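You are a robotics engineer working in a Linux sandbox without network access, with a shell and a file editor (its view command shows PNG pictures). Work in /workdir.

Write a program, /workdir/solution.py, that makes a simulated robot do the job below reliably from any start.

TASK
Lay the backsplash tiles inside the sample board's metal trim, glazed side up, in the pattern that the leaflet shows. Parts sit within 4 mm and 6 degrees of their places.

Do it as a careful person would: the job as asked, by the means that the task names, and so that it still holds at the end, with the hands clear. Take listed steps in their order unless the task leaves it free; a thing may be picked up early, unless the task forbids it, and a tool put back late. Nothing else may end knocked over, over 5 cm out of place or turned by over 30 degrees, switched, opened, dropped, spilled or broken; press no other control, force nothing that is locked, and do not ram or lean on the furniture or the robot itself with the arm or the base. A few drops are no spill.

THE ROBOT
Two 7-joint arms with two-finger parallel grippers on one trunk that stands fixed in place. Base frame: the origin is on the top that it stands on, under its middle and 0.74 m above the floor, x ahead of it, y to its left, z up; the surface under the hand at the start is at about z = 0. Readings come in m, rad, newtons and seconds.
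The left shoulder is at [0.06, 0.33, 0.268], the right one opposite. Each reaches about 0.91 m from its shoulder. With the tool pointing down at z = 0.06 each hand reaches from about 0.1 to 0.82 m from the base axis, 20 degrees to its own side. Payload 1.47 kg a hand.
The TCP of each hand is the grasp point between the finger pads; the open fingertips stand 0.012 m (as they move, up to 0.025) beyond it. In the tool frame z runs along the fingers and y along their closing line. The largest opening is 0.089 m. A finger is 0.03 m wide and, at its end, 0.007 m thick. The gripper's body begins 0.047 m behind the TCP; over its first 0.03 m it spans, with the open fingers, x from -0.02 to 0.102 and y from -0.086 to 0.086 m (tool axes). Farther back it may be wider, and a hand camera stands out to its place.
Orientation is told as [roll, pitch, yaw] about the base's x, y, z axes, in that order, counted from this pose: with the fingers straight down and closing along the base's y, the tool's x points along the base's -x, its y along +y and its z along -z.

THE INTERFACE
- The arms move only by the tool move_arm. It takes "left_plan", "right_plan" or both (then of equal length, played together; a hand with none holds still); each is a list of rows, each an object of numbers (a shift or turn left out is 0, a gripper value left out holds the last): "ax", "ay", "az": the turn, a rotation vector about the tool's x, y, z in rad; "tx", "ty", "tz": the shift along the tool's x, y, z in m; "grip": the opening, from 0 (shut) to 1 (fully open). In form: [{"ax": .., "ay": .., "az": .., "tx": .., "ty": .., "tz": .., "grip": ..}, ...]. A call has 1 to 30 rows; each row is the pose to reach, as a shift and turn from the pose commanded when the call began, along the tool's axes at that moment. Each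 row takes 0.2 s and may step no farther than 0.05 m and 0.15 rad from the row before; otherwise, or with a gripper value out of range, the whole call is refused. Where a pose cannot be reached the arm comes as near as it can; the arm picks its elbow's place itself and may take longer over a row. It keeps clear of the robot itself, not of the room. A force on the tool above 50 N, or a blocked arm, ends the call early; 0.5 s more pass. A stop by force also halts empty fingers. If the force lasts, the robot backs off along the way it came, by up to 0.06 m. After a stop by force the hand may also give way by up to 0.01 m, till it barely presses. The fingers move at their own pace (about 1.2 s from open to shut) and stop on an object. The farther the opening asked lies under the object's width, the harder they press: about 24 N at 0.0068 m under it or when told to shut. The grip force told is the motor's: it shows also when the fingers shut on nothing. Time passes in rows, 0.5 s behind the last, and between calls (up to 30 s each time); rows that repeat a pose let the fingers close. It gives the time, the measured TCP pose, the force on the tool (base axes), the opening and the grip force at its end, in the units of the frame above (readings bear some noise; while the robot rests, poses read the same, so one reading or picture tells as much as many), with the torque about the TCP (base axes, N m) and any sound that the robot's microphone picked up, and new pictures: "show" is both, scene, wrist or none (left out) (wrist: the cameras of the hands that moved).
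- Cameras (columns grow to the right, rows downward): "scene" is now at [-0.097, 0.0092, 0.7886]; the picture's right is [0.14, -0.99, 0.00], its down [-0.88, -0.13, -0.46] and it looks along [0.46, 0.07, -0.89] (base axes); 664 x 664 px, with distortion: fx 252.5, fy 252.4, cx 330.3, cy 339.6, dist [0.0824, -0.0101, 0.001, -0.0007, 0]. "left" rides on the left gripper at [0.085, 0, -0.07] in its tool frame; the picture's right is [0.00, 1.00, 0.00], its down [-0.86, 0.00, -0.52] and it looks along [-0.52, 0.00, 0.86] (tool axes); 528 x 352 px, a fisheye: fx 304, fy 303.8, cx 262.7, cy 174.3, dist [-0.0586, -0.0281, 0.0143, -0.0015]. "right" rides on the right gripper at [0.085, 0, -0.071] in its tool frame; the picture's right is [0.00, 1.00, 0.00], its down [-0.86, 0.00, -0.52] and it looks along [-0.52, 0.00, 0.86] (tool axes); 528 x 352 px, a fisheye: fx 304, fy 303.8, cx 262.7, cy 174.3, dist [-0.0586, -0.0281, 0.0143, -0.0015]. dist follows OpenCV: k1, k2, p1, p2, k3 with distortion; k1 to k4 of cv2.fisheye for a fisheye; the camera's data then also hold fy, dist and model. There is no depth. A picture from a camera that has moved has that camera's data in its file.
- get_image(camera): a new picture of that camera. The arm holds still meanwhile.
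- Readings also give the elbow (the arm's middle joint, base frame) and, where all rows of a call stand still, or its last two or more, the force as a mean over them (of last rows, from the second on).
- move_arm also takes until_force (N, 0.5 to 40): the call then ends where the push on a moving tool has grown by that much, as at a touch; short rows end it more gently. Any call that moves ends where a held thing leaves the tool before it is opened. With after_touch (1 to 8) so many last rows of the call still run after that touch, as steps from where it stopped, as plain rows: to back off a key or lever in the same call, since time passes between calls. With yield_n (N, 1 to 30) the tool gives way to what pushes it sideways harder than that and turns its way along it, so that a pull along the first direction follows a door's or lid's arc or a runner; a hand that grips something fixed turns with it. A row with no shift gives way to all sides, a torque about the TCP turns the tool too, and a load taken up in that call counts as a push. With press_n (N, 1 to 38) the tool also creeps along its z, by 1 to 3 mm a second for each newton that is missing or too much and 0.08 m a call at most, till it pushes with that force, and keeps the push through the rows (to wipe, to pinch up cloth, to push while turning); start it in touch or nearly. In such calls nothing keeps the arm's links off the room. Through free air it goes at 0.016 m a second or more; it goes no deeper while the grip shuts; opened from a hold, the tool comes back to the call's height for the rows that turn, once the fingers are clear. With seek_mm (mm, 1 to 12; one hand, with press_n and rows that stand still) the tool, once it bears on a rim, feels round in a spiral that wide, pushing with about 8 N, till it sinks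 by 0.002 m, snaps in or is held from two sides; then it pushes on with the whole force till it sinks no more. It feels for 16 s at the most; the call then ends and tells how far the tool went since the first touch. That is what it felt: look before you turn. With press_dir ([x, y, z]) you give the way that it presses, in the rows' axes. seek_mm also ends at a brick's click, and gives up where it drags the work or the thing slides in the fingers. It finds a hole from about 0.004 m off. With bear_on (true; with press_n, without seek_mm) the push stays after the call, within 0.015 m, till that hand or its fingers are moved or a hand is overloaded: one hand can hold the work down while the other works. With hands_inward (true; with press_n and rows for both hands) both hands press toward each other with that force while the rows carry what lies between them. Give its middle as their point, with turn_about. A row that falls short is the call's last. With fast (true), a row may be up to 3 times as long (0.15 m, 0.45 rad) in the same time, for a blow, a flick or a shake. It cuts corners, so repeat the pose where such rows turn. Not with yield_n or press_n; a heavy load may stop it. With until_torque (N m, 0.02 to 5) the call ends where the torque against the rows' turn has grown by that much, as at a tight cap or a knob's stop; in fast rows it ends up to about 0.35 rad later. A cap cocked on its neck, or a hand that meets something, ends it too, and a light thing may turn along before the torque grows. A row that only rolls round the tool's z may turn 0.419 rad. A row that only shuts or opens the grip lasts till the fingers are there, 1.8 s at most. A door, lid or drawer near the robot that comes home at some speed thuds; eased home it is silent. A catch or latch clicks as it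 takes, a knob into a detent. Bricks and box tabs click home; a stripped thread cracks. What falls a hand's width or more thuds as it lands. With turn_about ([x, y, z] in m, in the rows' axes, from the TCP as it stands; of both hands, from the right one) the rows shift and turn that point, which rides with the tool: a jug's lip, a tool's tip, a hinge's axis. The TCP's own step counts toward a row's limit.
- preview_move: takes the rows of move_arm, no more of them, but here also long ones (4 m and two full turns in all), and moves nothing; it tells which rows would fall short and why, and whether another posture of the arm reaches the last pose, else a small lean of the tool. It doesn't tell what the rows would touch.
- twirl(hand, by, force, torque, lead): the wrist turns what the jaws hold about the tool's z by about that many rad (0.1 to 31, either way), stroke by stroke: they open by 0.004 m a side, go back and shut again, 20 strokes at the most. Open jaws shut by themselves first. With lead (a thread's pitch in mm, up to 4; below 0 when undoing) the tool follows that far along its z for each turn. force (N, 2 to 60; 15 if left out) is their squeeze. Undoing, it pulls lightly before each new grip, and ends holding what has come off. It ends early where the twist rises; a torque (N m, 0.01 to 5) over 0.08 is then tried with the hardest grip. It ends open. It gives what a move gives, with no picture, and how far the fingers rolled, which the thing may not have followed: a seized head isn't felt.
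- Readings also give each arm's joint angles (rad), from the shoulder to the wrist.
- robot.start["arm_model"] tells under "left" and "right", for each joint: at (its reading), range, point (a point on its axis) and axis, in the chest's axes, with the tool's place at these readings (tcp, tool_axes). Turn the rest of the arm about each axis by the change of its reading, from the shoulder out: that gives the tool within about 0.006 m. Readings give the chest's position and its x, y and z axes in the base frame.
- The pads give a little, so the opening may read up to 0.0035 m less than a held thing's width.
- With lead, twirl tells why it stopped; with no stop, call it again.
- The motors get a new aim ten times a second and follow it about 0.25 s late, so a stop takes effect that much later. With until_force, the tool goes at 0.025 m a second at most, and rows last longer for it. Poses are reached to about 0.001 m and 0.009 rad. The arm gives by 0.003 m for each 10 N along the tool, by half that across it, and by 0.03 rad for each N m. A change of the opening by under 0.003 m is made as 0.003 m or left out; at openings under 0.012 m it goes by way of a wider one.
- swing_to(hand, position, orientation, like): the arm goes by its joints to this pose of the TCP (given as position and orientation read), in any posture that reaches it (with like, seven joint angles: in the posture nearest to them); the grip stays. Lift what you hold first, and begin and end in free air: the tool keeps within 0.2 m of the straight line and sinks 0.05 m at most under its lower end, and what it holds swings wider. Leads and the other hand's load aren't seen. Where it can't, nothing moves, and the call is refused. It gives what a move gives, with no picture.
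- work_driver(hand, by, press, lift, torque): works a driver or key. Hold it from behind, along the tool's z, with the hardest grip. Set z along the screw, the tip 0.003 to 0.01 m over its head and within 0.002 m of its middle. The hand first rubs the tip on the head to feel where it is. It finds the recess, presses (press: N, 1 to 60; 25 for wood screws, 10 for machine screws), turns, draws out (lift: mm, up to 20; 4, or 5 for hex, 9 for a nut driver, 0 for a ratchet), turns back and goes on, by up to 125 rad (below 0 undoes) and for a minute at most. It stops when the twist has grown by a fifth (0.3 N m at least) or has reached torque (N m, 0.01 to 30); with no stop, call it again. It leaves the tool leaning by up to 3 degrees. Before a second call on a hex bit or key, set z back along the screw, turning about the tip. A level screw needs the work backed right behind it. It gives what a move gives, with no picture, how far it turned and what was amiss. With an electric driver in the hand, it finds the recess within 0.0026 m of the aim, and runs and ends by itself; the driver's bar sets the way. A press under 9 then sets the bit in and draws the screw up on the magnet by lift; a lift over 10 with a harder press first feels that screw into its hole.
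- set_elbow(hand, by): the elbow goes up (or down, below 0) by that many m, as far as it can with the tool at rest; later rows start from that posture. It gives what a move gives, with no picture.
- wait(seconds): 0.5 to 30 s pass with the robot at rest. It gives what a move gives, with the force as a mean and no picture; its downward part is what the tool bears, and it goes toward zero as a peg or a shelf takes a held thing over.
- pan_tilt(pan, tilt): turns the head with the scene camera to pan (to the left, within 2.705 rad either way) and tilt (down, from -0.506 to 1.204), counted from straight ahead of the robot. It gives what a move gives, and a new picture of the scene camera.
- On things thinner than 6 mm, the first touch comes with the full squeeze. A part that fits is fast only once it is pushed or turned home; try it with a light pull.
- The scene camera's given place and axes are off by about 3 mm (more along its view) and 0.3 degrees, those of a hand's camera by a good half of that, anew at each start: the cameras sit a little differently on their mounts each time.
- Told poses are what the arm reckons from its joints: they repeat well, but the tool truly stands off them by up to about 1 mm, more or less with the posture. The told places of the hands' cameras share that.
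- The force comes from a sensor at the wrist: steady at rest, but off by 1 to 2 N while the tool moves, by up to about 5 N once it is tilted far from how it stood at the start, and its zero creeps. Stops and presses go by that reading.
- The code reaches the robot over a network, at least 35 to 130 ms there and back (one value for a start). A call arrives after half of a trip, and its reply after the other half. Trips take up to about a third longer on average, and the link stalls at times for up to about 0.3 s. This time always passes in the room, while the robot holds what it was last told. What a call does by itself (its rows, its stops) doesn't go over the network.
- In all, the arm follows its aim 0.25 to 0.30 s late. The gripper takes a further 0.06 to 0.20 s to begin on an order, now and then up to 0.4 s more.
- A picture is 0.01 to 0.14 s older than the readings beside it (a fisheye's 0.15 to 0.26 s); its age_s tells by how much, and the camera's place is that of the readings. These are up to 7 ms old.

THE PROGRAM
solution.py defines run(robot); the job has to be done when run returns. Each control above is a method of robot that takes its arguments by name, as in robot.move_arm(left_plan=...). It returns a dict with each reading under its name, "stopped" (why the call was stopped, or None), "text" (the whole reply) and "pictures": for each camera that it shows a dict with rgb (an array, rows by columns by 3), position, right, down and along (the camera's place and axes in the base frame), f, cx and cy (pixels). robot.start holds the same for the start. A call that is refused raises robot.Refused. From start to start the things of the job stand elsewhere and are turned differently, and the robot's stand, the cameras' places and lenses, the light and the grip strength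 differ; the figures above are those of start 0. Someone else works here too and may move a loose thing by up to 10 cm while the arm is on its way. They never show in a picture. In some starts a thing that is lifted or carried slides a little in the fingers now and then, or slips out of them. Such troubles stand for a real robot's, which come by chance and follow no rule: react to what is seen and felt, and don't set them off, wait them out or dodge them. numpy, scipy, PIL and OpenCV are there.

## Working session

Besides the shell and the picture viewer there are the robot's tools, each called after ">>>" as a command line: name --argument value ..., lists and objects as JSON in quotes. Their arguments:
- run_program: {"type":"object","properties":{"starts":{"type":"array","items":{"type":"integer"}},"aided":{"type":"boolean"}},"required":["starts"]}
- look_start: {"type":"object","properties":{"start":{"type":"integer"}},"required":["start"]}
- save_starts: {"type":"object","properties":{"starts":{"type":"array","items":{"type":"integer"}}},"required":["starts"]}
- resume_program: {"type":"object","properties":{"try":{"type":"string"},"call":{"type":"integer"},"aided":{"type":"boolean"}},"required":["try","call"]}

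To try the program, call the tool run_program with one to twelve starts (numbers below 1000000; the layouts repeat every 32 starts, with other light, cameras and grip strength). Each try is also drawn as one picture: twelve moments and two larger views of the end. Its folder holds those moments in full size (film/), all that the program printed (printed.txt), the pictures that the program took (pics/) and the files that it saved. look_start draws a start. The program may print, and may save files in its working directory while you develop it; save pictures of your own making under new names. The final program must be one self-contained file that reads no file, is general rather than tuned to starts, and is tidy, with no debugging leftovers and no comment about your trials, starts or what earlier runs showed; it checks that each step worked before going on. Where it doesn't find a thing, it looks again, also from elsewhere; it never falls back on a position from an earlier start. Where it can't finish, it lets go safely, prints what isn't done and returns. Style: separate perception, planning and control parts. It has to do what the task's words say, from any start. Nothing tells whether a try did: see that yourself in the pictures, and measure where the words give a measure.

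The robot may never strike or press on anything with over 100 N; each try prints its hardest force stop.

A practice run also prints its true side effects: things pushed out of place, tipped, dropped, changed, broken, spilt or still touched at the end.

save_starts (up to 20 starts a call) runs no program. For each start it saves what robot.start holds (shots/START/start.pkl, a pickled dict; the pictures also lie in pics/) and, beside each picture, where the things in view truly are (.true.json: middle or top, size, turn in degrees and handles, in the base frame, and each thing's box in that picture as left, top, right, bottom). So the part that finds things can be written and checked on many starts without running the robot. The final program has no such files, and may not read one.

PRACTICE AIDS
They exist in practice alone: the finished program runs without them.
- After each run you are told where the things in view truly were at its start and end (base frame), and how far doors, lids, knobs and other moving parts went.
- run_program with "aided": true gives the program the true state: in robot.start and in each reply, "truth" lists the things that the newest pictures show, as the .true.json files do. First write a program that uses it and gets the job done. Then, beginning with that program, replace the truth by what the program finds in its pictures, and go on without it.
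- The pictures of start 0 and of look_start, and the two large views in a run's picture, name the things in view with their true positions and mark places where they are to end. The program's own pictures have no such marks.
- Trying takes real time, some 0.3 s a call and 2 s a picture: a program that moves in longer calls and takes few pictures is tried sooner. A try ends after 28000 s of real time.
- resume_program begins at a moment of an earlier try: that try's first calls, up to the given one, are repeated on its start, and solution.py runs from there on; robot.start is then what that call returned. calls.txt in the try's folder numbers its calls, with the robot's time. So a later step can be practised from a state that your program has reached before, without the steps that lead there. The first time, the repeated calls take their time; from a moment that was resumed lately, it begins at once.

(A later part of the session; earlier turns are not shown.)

```bash
cd /workdir; ls; cat dev/build.sh; wc -l dev/p*.py
```

```text
dev
keep
pics
runs
shots
solution.py
start0
#!/bin/bash
# build.sh: sol.py only; build.sh dev: solution.py with the dev log; build.sh go: final solution.py
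cd /workdir/dev; cat p[0-9]*.py > sol.py
[ "$1" = "go" ] && cp sol.py ../solution.py
[ "$1" = "dev" ] && cat sol.py x_log.py $2 > ../solution.py
python3 -m pyflakes sol.py 2>/dev/null; python3 -c "import sol"
  273 dev/p1_model.py
  290 dev/p2a_core.py
  228 dev/p2b_find.py
   49 dev/p2c_close.py
  135 dev/p3a_paths.py
  261 dev/p3b_steps.py
  106 dev/p4a_arm.py
  433 dev/p4b_job.py
 1775 total
```

```bash
cd /workdir; cat dev/p1_model.py dev/p3a_paths.py
```

```text
"""Lays the backsplash tiles into the sample board, in the leaflet's pattern and order.

Parts: the job's geometry, perception (pictures to poses), planning (poses to
grasps and paths) and control (moving the arms and checking each step).
Lengths are in m, angles in rad, poses are 4 x 4 matrices in the base frame.
"""
from collections import namedtuple
from dataclasses import dataclass, field

import cv2
import numpy as np
from scipy.ndimage import gaussian_filter1d, map_coordinates
from scipy.optimize import linprog
from scipy.spatial.transform import Rotation

# ----------------------------------------------------------------------------
# Geometry of the job and of the robot
# ----------------------------------------------------------------------------


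def box(x0, y0, x1, y1):
    return np.array([[x0, y0], [x1, y0], [x1, y1], [x0, y1]])


# A tile's frame lies on its glazed face, with y along its length.
THICKNESS = 0.012
GLAZE_DEPTH = 0.009
EASED_BY = (0.0003, 0.0011)
ANGLED = np.array([[-0.0245, -0.0491], [0.0245, -0.0491], [0.0245, 0.0491], [-0.0245, 0.0001]])
Kind = namedtuple("Kind", "outline middle width grips symmetry")
KINDS = {
    "green": Kind(ANGLED, (0.0027, -0.0109), 0.049, (-0.016, -0.026), 1),
    "yellow": Kind(ANGLED, (0.0027, -0.0109), 0.049, (-0.016, -0.026), 1),
    "liner": Kind(box(-0.012, -0.0745, 0.012, 0.0745), (0, 0), 0.024, (0, 0.015, -0.015, 0.03, -0.03), 2),
    "white": Kind(box(-0.0245, -0.0495, 0.0245, 0.0495), (0, 0), 0.049, (0, 0.012, -0.012, 0.024, -0.024), 2),
    "flower": Kind(box(-0.0245, -0.0245, 0.0245, 0.0245), (0, 0), 0.049, (0,), 4),
}

# The board's frame lies on the table under the middle of the trim, the label toward -y.
PLATE = box(-0.1743, -0.1104, 0.1743, 0.0984)
TRIM_INSIDE = box(-0.151, -0.0762, 0.151, 0.0762)
TRIM_OUTSIDE = box(-0.154, -0.0794, 0.154, 0.0794)
TRIM_BARS = [box(-0.154, -0.0794, 0.154, -0.0762), box(-0.154, 0.0762, 0.154, 0.0794),
             box(-0.154, -0.0794, -0.151, 0.0794), box(0.151, -0.0794, 0.154, 0.0794)]
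LABEL = box(-0.0798, -0.1047, 0.0798, -0.0867)
PLATE_TOP = 0.020
TRIM_SHOULDER = 0.0277
TRIM_TOP = 0.029
LAID_TOP = PLATE_TOP + THICKNESS

# The leaflet's steps in their order. "snug" is a small shift that saves play for later tiles.
Slot = namedtuple("Slot", "kind x y yaw snug")
PATTERN = [
    Slot("green", -0.125, -0.0254, 0.0, (0.0, -0.0012)),
    Slot("yellow", -0.125, 0.0254, np.pi, (-0.0008, 0.0005)),
    Slot("liner", -0.0875, 0.0, 0.0, (-0.0010, 0.0)),
    Slot("white", -0.050, 0.025, 0.0, (-0.0012, 0.0010)),
    Slot("white", -0.025, -0.050, np.pi / 2, (-0.0012, -0.0008)),
    Slot("flower", 0.0, 0.0, 0.0, (-0.0012, -0.0008)),
    Slot("white", 0.025, 0.050, np.pi / 2, (-0.0014, 0.0010)),
    Slot("white", 0.050, -0.025, 0.0, (-0.0014, 0.0)),
    Slot("liner", 0.0875, 0.0, 0.0, (-0.0017, 0.0)),
    Slot("yellow", 0.125, -0.0254, 0.0, (0.0007, -0.0012)),
    Slot("green", 0.125, 0.0254, np.pi, (0.0, 0.0)),
]

# The leaflet's frame lies in the middle of its foot: x to the reader's right, y away from them.
LEAFLET_WIDTH = 0.42
LEAFLET_LENGTH = 0.303
LEAFLET_LEAN = np.radians(30)
LEAFLET_PLAN_AT = (0.139, 0.048)
LEAFLET_PLAN_SCALE = 0.315
LEAFLET_DEPTH = 0.195

# Where things are looked for, and the robot's own parts that stand on the table.
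SEARCHED = box(-0.06, -0.8, 0.78, 0.8)
MAST_RADIUS = 0.06
ARM_FOOT_RADIUS = 0.066

# How far the fingertips stand beyond the TCP, by opening.
TIP_OPENINGS = [0.0, 0.024, 0.036, 0.049, 0.055, 0.062, 0.076, 0.089]
TIP_REACHES = [0.0244, 0.0252, 0.0245, 0.0231, 0.0220, 0.0207, 0.0169, 0.0122]
FULL_OPENING = 0.089
TOOL_DOWN = np.diag([-1.0, 1.0, -1.0])


def tip_reach(opening):
    return float(np.interp(opening, TIP_OPENINGS, TIP_REACHES))


def frame(position=(0, 0, 0), turn=(0, 0, 0)):
    """The pose with this position and this rotation (a rotation vector or a matrix)."""
    pose = np.eye(4)
    pose[:3, :3] = turn if np.ndim(turn) == 2 else Rotation.from_rotvec(turn).as_matrix()
    pose[:3, 3] = position
    return pose


def flat(x, y, z=0.0, yaw=0.0):
    return frame((x, y, z), (0, 0, yaw))


def hand_pose(position, heading, lean=(0.0, 0.0, 0.0)):
    """Fingers down and the hand's camera toward the heading, then leant by a rotation vector."""
    return frame(position, lean) @ flat(0, 0, 0, heading + np.pi) @ frame(turn=TOOL_DOWN)


def heading_and_lean(tool):
    axis = np.cross([0, 0, -1.0], tool[:3, 2])
    lean = axis / np.sinc(tilt_of(tool) / np.pi)
    return yaw_of(frame(turn=-lean) @ tool), lean


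def turn_between(a, b):
    return Rotation.from_matrix(a[:3, :3].T @ b[:3, :3]).as_rotvec()


def blend(a, b, share):
    return shifted(a @ frame(turn=share * turn_between(a, b)), share * (b[:3, 3] - a[:3, 3]))


def inverse(pose):
    return frame(-pose[:3, :3].T @ pose[:3, 3], pose[:3, :3].T)


def shifted(pose, shift):
    return frame(pose[:3, 3] + shift, pose[:3, :3])


def apply(pose, points):
    return np.asarray(points) @ pose[:3, :3].T + pose[:3, 3]


def at_height(outline, z):
    return np.column_stack([outline, np.full(len(outline), z)])


def footprint(pose, outline):
    return apply(pose, at_height(outline, 0.0))[:, :2]


def yaw_of(pose):
    return float(np.arctan2(pose[1, 0], pose[0, 0]))


def tilt_of(pose):
    return float(np.arccos(min(1.0, abs(pose[2, 2]))))


def wrap(angle, period=2 * np.pi):
    return (angle + period / 2) % period - period / 2


def distance(a, b):
    return float(np.linalg.norm(a[:2, 3] - b[:2, 3]))


def sides(outline):
    """Start, end and outward normal of each side of a counter-clockwise outline."""
    ends = np.roll(outline, -1, axis=0)
    along = ends - outline
    along /= np.linalg.norm(along, axis=1, keepdims=True)
    return outline, ends, np.column_stack([along[:, 1], -along[:, 0]])


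def outside_by(outline, points):
    """How far points lie outside a convex outline (below 0: inside)."""
    starts, _, normals = sides(outline)
    return (points[..., :2] @ normals.T - (starts * normals).sum(axis=1)).max(axis=-1)


def gap_between(a, b, shifts=np.zeros(2)):
    """Width of the best separating strip between convex outlines (below 0: they overlap), a being shifted."""
    def one_way(p, q, moved):
        starts, _, normals = sides(p)
        return ((q @ normals.T).min(axis=0) - (starts * normals).sum(axis=1) + moved @ normals.T).max(axis=-1)
    return np.maximum(one_way(a, b, -shifts), one_way(b, a, shifts))


def inset(outline, by):
    starts, _, normals = sides(outline)
    levels = (starts * normals).sum(axis=1) - by
    return np.array([np.linalg.solve(normals[[i - 1, i]], levels[[i - 1, i]]) for i in range(len(outline))])


def disc(centre, radius):
    angles = np.arange(12) * np.pi / 6
    return np.asarray(centre) + radius * np.column_stack([np.cos(angles), np.sin(angles)])


def rim_points(outline, step):
    return np.vstack([np.linspace(a, b, int(np.linalg.norm(b - a) / step) + 1, endpoint=False)
                      for a, b, _ in zip(*sides(outline))])


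def area_points(outline, step):
    low, high = outline.min(axis=0), outline.max(axis=0)
    low = low + (high - low) % step / 2
    grid = np.mgrid[low[0]:high[0]:step, low[1]:high[1]:step].reshape(2, -1).T
    return grid[outside_by(outline, grid) < 1e-9]


def slot_pose(slot, shift=(0.0, 0.0)):
    return flat(slot.x + shift[0], slot.y + shift[1], LAID_TOP, slot.yaw)


def alike_poses(kind, pose):
    """The poses in which a tile of this kind covers the same place."""
    symmetry = KINDS[kind].symmetry
    return [pose @ flat(0, 0, 0, 2 * np.pi * turn / symmetry) for turn in range(symmetry)]


def nearest_alike(kind, pose, near):
    return min(alike_poses(kind, pose), key=lambda alike: abs(wrap(yaw_of(alike) - yaw_of(near))))


@dataclass(eq=False)
class Tile:
    """A tile, with the holds and the number of drags that were tried on it."""
    kind: str
    pose: np.ndarray
    quality: float = 1.0
    holds: list = field(default_factory=list)
    drags: int = 0

    @property
    def outline(self):
        return footprint(self.pose, KINDS[self.kind].outline)

    @property
    def corners(self):
        outline = KINDS[self.kind].outline
        return apply(self.pose, np.vstack([at_height(outline, 0.0), at_height(outline, -THICKNESS)]))

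    @property
    def top(self):
        return float(self.corners[:, 2].max())


Solid = namedtuple("Solid", "outline top")


@dataclass
class Scene:
    """What is known to stand on the table. "laid" holds the laid tiles' poses on the board, by slot."""
    board: np.ndarray
    leaflet: np.ndarray
    table: np.ndarray
    feet: list
    loose: list = field(default_factory=list)
    laid: dict = field(default_factory=dict)

    def laid_tiles(self):
        return [Tile(PATTERN[index].kind, self.board @ pose) for index, pose in self.laid.items()]

    def supports(self, without=None):
        """What a tile can lie on, apart from the table."""
        return ([Solid(footprint(self.board, PLATE), PLATE_TOP)]
                + [Solid(footprint(self.board, bar), TRIM_TOP) for bar in TRIM_BARS]
                + [Solid(tile.outline, tile.top) for tile in self.laid_tiles() + self.loose if tile is not without])

    def uprights(self):
        stand = footprint(self.leaflet, box(-LEAFLET_WIDTH / 2, 0, LEAFLET_WIDTH / 2, LEAFLET_DEPTH))
        outlines = [stand, disc((0, 0), MAST_RADIUS), *(disc(foot, ARM_FOOT_RADIUS) for foot in self.feet)]
        return [Solid(outline, LAID_TOP) for outline in outlines]

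    def solids(self, without=None):
        return self.supports(without) + self.uprights()

    def on_board(self, tile):
        return gap_between(tile.outline, footprint(self.board, TRIM_INSIDE)) < 0 and tile.top > PLATE_TOP


# ----------------------------------------------------------------------------
# Planning: reach and paths
# ----------------------------------------------------------------------------

NEAREST = 0.205
FARTHEST = 0.76
WRIST_RANGE = 2.85
TRAVEL_HEIGHT = 0.10
STAGING_RADIUS = 0.23

# Points on the outside of the gripper's body, its camera and the wrist, in the tool's frame.
HAND = np.vstack([at_height(rim_points(outline, 0.025), z) for outline, z in (
    (box(-0.02, -0.086, 0.02, 0.086), -0.047), (box(0.02, -0.025, 0.104, 0.025), -0.047),
    (box(-0.02, -0.05, 0.02, 0.05), 0.0), (box(-0.045, -0.06, 0.11, 0.06), -0.1),
    (disc((0, 0), 0.065), -0.16), (disc((0, 0), 0.075), -0.22))])


class Chain:
    """An arm's kinematic chain."""

    def __init__(self, model, chest):
        self.angles = np.array(model["at"])
        self.points = np.vstack([model["point"], model["tcp"]]) + chest
        self.axes = np.array(model["axis"])
        self.base = self.points[0, :2]
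        self.side = np.sign(self.base[1])
        self.housing = -0.055 * self.side * self.axes[1]

    def bones(self, angles):
        """The line through the arm's foot, its joints, the shoulder's housing and the TCP."""
        moved, line = np.eye(4), [np.append(self.base, 0.0)]
        for point, axis, change in zip(self.points, self.axes, np.asarray(angles) - self.angles):
            line.append(apply(moved, point + (self.housing if len(line) == 2 else 0)))
            moved = moved @ frame(point, axis / np.linalg.norm(axis) * change) @ frame(-point)
        return np.array(line + [apply(moved, self.points[-1])])

    def polar(self, point):
        x, y = point[:2] - self.base
        return float(np.hypot(x, y)), float(np.arctan2(y, x))

    def spin(self, tool):
        """How far the wrist is turned from where the camera faces away from the arm's foot."""
        return wrap(heading_and_lean(tool)[0] - self.polar(tool[:3, 3])[1])

    def pose_at(self, radius, bearing, z, spin=0.0):
        x, y = self.base + radius * np.array([np.cos(bearing), np.sin(bearing)])
        return hand_pose((x, y, z), bearing + spin)

    def pose_over(self, point, z, spin=0.0):
        return self.pose_at(*self.polar(point), z, spin)

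    def plain_posture(self, tool):
        sense = np.sign(self.axes[0, 2])
        return [float(sense * self.polar(tool[:3, 3])[1]), 0.0, 0.0, 1.8, 0.0, 1.3, float(-sense * self.spin(tool))]

    def reaches(self, tool, margin=0.0):
        radius = self.polar(tool[:3, 3])[0]
        return NEAREST + margin < radius < FARTHEST - margin and abs(self.spin(tool)) < WRIST_RANGE

    @property
    def rest(self):
        return self.pose_at(0.30, 0.6 * self.side, 0.33)

    def crossing(self, start, goal, bend=0.0):
        """A path that keeps off the arm's foot, and the wrist off its limit. "bend" draws it inward."""
        least = min(0.225, self.polar(start[:3, 3])[0], self.polar(goal[:3, 3])[0])
        poses = []
        for share in np.linspace(0, 1, 17)[1:]:
            point = start[:3, 3] + share * (goal[:3, 3] - start[:3, 3])
            radius, bearing = self.polar(point)
            radius = max(least, radius - bend * np.sin(np.pi * share) ** 0.5)
            spin = self.spin(start) + share * (self.spin(goal) - self.spin(start))
            lean = heading_and_lean(start)[1] * (1 - share) + heading_and_lean(goal)[1] * share
            poses.append(hand_pose(self.pose_at(radius, bearing, point[2])[:3, 3], bearing + spin, lean))
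        return poses


def raised(pose, z):
    return shifted(pose, (0, 0, max(0.0, z - pose[2, 3])))


def hand_room(scene, tool):
    """How far the hand keeps from the leaflet, the mast and what stands beyond the table's sides."""
    points = apply(tool, HAND)
    x, y, z = apply(inverse(scene.leaflet), points).T
    leaflet = np.max([z * np.sin(LEAFLET_LEAN) - y * np.cos(LEAFLET_LEAN), np.abs(x) - LEAFLET_WIDTH / 2,
                      z - LEAFLET_LENGTH * np.cos(LEAFLET_LEAN), y - LEAFLET_DEPTH], axis=0)
    mast = np.hypot(*points[:, :2].T) - MAST_RADIUS
    beyond = 0.15 - outside_by(scene.table, points)
    return float(min(leaflet.min(), mast.min(), beyond.min()))


def route(chain, scene, start, goal, height=TRAVEL_HEIGHT):
    """The legs of a free path: up, across and down. None if there is none."""
    def staged(pose, z):
        radius, bearing = chain.polar(pose[:3, 3])
        outward = STAGING_RADIUS - radius if radius < NEAREST - 0.01 else 0.0
        return shifted(raised(pose, z), (outward * np.cos(bearing), outward * np.sin(bearing), 0))

    needed = min(0.02, hand_room(scene, start), hand_room(scene, goal)) - 0.003
    for z, bend in ((height, 0.0), (height, 0.07), (height, 0.15), (height + 0.1, 0.15), (0.33, 0.1)):
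        crossing = chain.crossing(staged(start, z), staged(goal, z), bend)
        if min(hand_room(scene, pose) for pose in crossing) > needed:
            legs = [[raised(start, z)], [staged(start, z), *crossing, raised(goal, z)], [goal]]
            return legs[int(start[2, 3] > z - 0.003):2 + int(goal[2, 3] < z)]
    return None


def lookouts(chain, scene, point, z):
    """Poses from which the hand's camera sees a point of the table well."""
    radius, bearing = chain.polar(point)
    for height in (z, z + 0.07):
        for back, spin in ((0, 0), (0, 1.3), (0, -1.3), (0.03, 2.5), (0.03, -2.5), (0.08, 2.7), (0.08, -2.7)):
            pose = chain.pose_at(np.clip(radius - back, STAGING_RADIUS, FARTHEST - 0.05), bearing, height, spin)
            if hand_room(scene, pose) > 0.015:
                yield pose


def divide(start, legs, step, turn, rest=False):
    """Evenly spaced poses along each leg of a path, no farther apart than the step and the turn."""
    poses = []
    for leg in legs:
        line = [start, *leg]
        lengths = np.cumsum([0.0] + [max(np.linalg.norm(b[:3, 3] - a[:3, 3]) / step,
                                         np.linalg.norm(turn_between(a, b)) / turn, 1e-9)
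                                     for a, b in zip(line, leg)])
        marks = np.linspace(0, lengths[-1], int(lengths[-1]) + 2)[1:]
        for place in np.interp(marks, lengths, np.arange(len(line))):
            index = min(int(place), len(leg) - 1)
            poses.append(blend(line[index], line[index + 1], place - index))
        start = leg[-1]
        poses += [start] * rest
    return poses
```

```bash
cd /workdir; cat dev/p3b_steps.py
```

```text
# ----------------------------------------------------------------------------
# Planning: grasps, drags and the way into a slot
# ----------------------------------------------------------------------------

# The joints between laid tiles leave no room for a finger, so a tile is held by the top of its
# sides only, and let go when it is in its slot with the fingertips just over its neighbours.
GRIP_DEPTH = 0.0045
FINGER_CLEARANCE = 0.0013
FINGER_WIDTH = 0.030
HOVER_HEIGHT = LAID_TOP + THICKNESS + 0.015

# "hold" is the tool's pose in the tile's frame. A carry without a slot sets its tile on the table.
Grasp = namedtuple("Grasp", "hold opening cost")
Carry = namedtuple("Carry", "side tile grasp target slot")
Drag = namedtuple("Drag", "side tile touch shift")


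def finger_room(tool, opening, width, solids):
    """How far the open fingers keep from what they go down beside."""
    tips = apply(tool, [(x * FINGER_WIDTH / 2, y * width / 2, tip_reach(width)) for y in (-1, 1) for x in (-1, 1)])
    room = 0.02
    for sign, lowest in zip((-1, 1), tips[:, 2].reshape(2, 2).min(axis=1)):
        for solid in solids:
            if solid.top > lowest - 0.001:
                near, far = sorted(sign * np.array([width / 2, opening / 2 + 0.007 + 0.25 * (solid.top - lowest)]))
                section = at_height(box(-FINGER_WIDTH / 2, near, FINGER_WIDTH / 2, far), tip_reach(width))
                room = min(room, gap_between(apply(tool, section)[::-1, :2], solid.outline))
    return room


def grasps(scene, tile, without, least_room=0.002):
    """The ways to grip a tile across its width where it lies."""
    kind = KINDS[tile.kind]
    solids = [solid for solid in scene.solids(without) if gap_between(tile.outline, solid.outline) < 0.05]
    found = []
    for heading in np.pi / 2 * np.array((1, -1, 0, 2) if kind.symmetry == 4 else (1, -1)):
        for along in kind.grips:
            hold = hand_pose((0, along, tip_reach(kind.width) - GRIP_DEPTH), heading)
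            clear = hand_room(scene, tile.pose @ hold)
            for play in (0.014, 0.008) if clear > 0.004 else ():
                room = finger_room(tile.pose @ hold, kind.width + play, kind.width, solids)
                if room > least_room:
                    cost = (15 * abs(along - kind.grips[0]) + 40 * (0.014 - play) + 60 * max(0, 0.007 - room)
                            + 25 * max(0, 0.02 - clear) + sum(np.allclose(hold, old) for old in tile.holds))
                    found.append(Grasp(hold, kind.width + play, cost))
                    break
    return found


def strain(chain, scene, tool):
    """A cost for working near the limits of an arm's reach, or None beyond them."""
    radius = chain.polar(tool[:3, 3])[0]
    other = np.linalg.norm(tool[:2, 3] - chain.base * [1, -1])
    clear = hand_room(scene, tool)
    if not chain.reaches(tool) or other < 0.16 or clear < 0.004:
        return None
    return (3 * max(0, radius - 0.58) + 15 * max(0, 0.225 - radius) + 10 * max(0, 0.24 - other)
            + 0.6 * max(0, abs(chain.spin(tool)) - 2.2) + 25 * max(0, 0.02 - clear))


def carries(scene, chains, tile, place, slot, without, at_work=None):
    """The ways to carry a tile to a place in one go, each with its cost."""
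    found = []
    for grasp in grasps(scene, tile, without):
        for side, chain in chains.items():
            start = tile.pose @ grasp.hold
            taking = strain(chain, scene, start)
            for target in alike_poses(tile.kind, place) if taking is not None else ():
                goal = shifted(target @ grasp.hold, (0, 0, GRIP_DEPTH))
                putting = strain(chain, scene, goal)
                if putting is not None:
                    effort = distance(start, goal) + 0.08 * abs(chain.spin(goal) - chain.spin(start))
                    cost = grasp.cost + taking + putting + effort + 0.15 * (side != at_work)
                    found.append((cost, Carry(side, tile, grasp, target, slot)))
    return found


def cheapest(options, count):
    return [step for _, step in sorted(options, key=lambda option: option[0])[:count]]


def on_table(scene, outline):
    return outside_by(scene.table, outline).max() < -0.025 and 0.0 < outline[:, 0].min() < outline[:, 0].max() < 0.66


def free_places(scene, tile, near):
    """Poses on the bare table with room around the tile, the nearest first."""
    solids = scene.solids(tile)
    points = area_points(scene.table, 0.03)
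    poses = []
    for yaw in yaw_of(tile.pose) + np.arange(0, 2 * np.pi / KINDS[tile.kind].symmetry, np.pi / 4):
        outline = footprint(flat(0, 0, 0, yaw), KINDS[tile.kind].outline)
        room = np.min([gap_between(outline, solid.outline, points) for solid in solids], axis=0)
        poses += [flat(*point, THICKNESS, yaw) for point in points[room > 0.028] if on_table(scene, outline + point)]
    return sorted(poses, key=lambda pose: distance(pose, near))


def handovers(scene, chains, tile, slot):
    """Carries to a free place from which the tile can be laid with another grip or by the other arm."""
    place = scene.board @ slot_pose(PATTERN[slot])
    if not any(strain(chain, scene, tile.pose @ grasp.hold) is not None
               for grasp in grasps(scene, tile, tile) for chain in chains.values()):
        return
    count = 0
    for spot in free_places(scene, tile, blend(flat(*tile.pose[:2, 3]), place, 0.5))[:400]:
        if distance(spot, tile.pose) < 0.02:
            continue
        onward = [cost for cost, _ in carries(scene, chains, Tile(tile.kind, spot), place, slot, tile)]
        if min(onward, default=9) < 1.3:
            for step in cheapest(carries(scene, chains, tile, spot, None, tile), 1):
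                yield step
                count += 1
        if count >= 4:
            return


def touches(scene, chains, tile, shift):
    """Drags of a tile by this shift with the shut fingertips on its face, the hand leaning if it must."""
    kind = KINDS[tile.kind]
    middle = apply(tile.pose, (*kind.middle, 0))
    points = apply(tile.pose, at_height(area_points(inset(kind.outline, 0.008), 0.004), 0.0))
    ahead = np.append(shift, 0) / np.linalg.norm(shift)
    offsets = points - middle
    swerve = np.linalg.norm(offsets, axis=1) + 2 * np.abs(np.cross(offsets, ahead)[:, 2]) - 0.8 * offsets @ ahead
    options = []
    for side, chain in chains.items():
        radii = np.linalg.norm(points[:, :2] - chain.base, axis=1)
        for least in (0.118, 0.126, 0.14):
            best = np.argmin(swerve + 50 * np.maximum(0, least - radii))
            radius, bearing = chain.polar(points[best])
            lean = 0.0 if radius > NEAREST + 0.01 else min(0.5, 0.1 + 4.5 * (NEAREST + 0.01 - radius))
            for spin in (1.57, -1.57, 0.0):
                tool = hand_pose((0, 0, 0), bearing + spin, lean * np.array([-np.sin(bearing), np.cos(bearing), 0]))
                corner = np.sign(np.round(-tool[2, :2], 2)) * (FINGER_WIDTH / 2, 0.007)
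                touch = shifted(tool, points[best] - apply(tool, (*corner, tip_reach(0.0))))
                clear = min(hand_room(scene, touch), hand_room(scene, shifted(touch, (*shift, 0))))
                far = max(radius, chain.polar(points[best, :2] + shift)[0])
                if clear > 0.004 and far < FARTHEST and np.linalg.norm(points[best, :2] - chain.base * [1, -1]) > 0.2:
                    cost = swerve[best] + 0.1 * far + 0.02 * (spin == 0) + max(0, 0.02 - clear)
                    options.append((cost, Drag(side, tile, touch, shift)))
    return cheapest(options, 9)


def drags_to_free(scene, chains, tile):
    """Drags that bring a tile to where it can be gripped."""
    bottom = tile.corners[:, 2].min()
    walls = [solid for solid in scene.solids(tile) if solid.top > bottom + 0.003]
    shifts = np.array([length * np.array([np.cos(angle), np.sin(angle)])
                       for length in np.arange(0.02, 0.29, 0.015) for angle in np.arange(24) * np.pi / 12])
    costs = np.linalg.norm(shifts, axis=1)
    for wall in walls:
        now = gap_between(tile.outline, wall.outline)
        gaps = np.min([gap_between(tile.outline, wall.outline, shifts * share) for share in np.linspace(0.1, 1, 10)], 0)
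        movable = wall.top < PLATE_TOP - 0.003
        costs += 6 * np.maximum(0, min(now, 0.015) - gaps) + (0.1 if movable else 9) * (gaps < min(now, 0.004) - 0.001)
    count = 0
    for shift in shifts[np.argsort(costs)][:(costs < 9).sum()]:
        moved = Tile(tile.kind, shifted(tile.pose, (*shift, 0)))
        if not on_table(scene, moved.outline):
            continue
        moved.pose = resting_pose(tile.kind, moved.pose, scene.supports(tile))
        handy = [chain for chain in chains.values() if STAGING_RADIUS < chain.polar(moved.pose[:3, 3])[0] < 0.65]
        near_foot = min(np.linalg.norm(moved.pose[:2, 3] - foot) for foot in scene.feet) < STAGING_RADIUS
        if not near_foot and any(strain(chain, scene, moved.pose @ grasp.hold) is not None and grasp.cost < 0.1
                                 for grasp in grasps(scene, moved, tile, 0.008) for chain in handy):
            yield from touches(scene, chains, tile, shift)
            count += 1
            if count >= 3:
                return


def pocket_gaps(scene, slot, shifts):
    """The gaps to the trim and to each laid tile that a slot's tile has at each of these shifts."""
    outline = footprint(slot_pose(PATTERN[slot]), KINDS[PATTERN[slot].kind].outline)
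    others = [footprint(pose, KINDS[PATTERN[index].kind].outline) for index, pose in scene.laid.items() if index != slot]
    return np.array([gap_between(outline, other, shifts) for other in TRIM_BARS + others])


def entry_and_seat(scene, slot):
    """Two shifts from a slot's place: where its tile goes in with most play, and where it is left."""
    shifts = area_points(box(-0.004, -0.004, 0.004, 0.004), 0.0002)
    gaps = pocket_gaps(scene, slot, shifts)
    astray = np.linalg.norm(shifts - PATTERN[slot].snug, axis=1) / 0.001
    too_far = 100 * (np.linalg.norm(shifts, axis=1) > 0.0026)
    seat = shifts[np.argmin(np.exp(-gaps / 0.0003).clip(0, 20).sum(axis=0) + astray ** 2 + too_far)]
    entry = shifts[np.argmin(np.exp(-gaps / 0.0008).sum(axis=0) + (np.linalg.norm(shifts - seat, axis=1) / 0.015) ** 2)]
    return entry, seat


def misplacement(slot, pose):
    """How far a pose on the board is from a slot's place, and by how much it is turned."""
    place = slot_pose(PATTERN[slot])
    return distance(pose, place), abs(wrap(yaw_of(nearest_alike(PATTERN[slot].kind, pose, place)) - yaw_of(place)))


def is_seated(slot, pose):
    shift, turn = misplacement(slot, pose)
    return shift < 0.0033 and turn < np.radians(4.5) and tilt_of(pose) < 0.04 and abs(pose[2, 3] - LAID_TOP) < 0.002


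def next_steps(scene, chains, slot, at_work):
    """Steps that bring a slot nearer to being filled, the preferred ones first."""
    kind = PATTERN[slot].kind
    place = scene.board @ slot_pose(PATTERN[slot])
    strays = [tile for tile in scene.loose if scene.on_board(tile)]
    tiles = [tile for tile in strays if tile.kind == kind] or [tile for tile in scene.loose if tile.kind == kind]
    for tile in strays:
        if tile.kind != kind and gap_between(tile.outline, Tile(kind, place).outline) < 0:
            yield from handovers(scene, chains, tile, [other.kind for other in PATTERN].index(tile.kind))
            yield from drags_to_free(scene, chains, tile)
            return
    slides = []
    for tile in tiles:
        shift, turn = misplacement(slot, inverse(scene.board) @ tile.pose)
        if shift < 0.03 and turn < 0.12:
            seat = scene.board @ slot_pose(PATTERN[slot], entry_and_seat(scene, slot)[1])
            slides += touches(scene, chains, tile, (seat - tile.pose)[:2, 3])
    if slides and slides[0].tile.drags < 2:
        yield from slides
    yield from cheapest([option for tile in tiles for option in carries(scene, chains, tile, place, slot, tile, at_work)], 8)
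    for tile in tiles:
        yield from handovers(scene, chains, tile, slot)
    yield from slides
    for tile in sorted(tiles, key=lambda tile: (tile.drags, -min(np.linalg.norm(tile.pose[:2, 3] - scene.feet, axis=1)))):
        yield from drags_to_free(scene, chains, tile)


def carry_height(scene, tile, hold):
    """The TCP's height at which a held tile passes over all that lies on the table."""
    highest = max(solid.top for solid in scene.supports(tile))
    return max(highest, LAID_TOP) + HOVER_HEIGHT - LAID_TOP + hold[2, 3]


def look_pose(grip):
    """Where the hand stops over a grip, with its fingertips clear of the board, to look."""
    return raised(grip, max(grip[2, 3] + 0.03, LAID_TOP + 0.036))


def whole_path(chain, scene, start, step):
    """All that the hand goes through for a step, or None if there is no free way."""
    if isinstance(step, Drag):
        there = route(chain, scene, start, step.touch)
        return there and there + [[shifted(step.touch, (*step.shift, 0))]]
    grip = step.tile.pose @ step.grasp.hold
    there = route(chain, scene, start, grip)
    onward = route(chain, scene, grip, shifted(step.target @ step.grasp.hold, (0, 0, GRIP_DEPTH)),
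                   carry_height(scene, step.tile, step.grasp.hold))
    return there and onward and there + onward


def lowest_fingertip(tool, width):
    corners = [(x * FINGER_WIDTH / 2, y * width / 2, tip_reach(width)) for x in (-1, 1) for y in (-1, 1)]
    return float(apply(tool, corners)[:, 2].min())


def release_pose(target, held, width):
    """The tool's pose that has the held tile over its target and the fingertips just over the target's face."""
    tool = target @ inverse(held)
    return shifted(tool, (0, 0, max(0.0, target[2, 3] + FINGER_CLEARANCE - lowest_fingertip(tool, width))))
```

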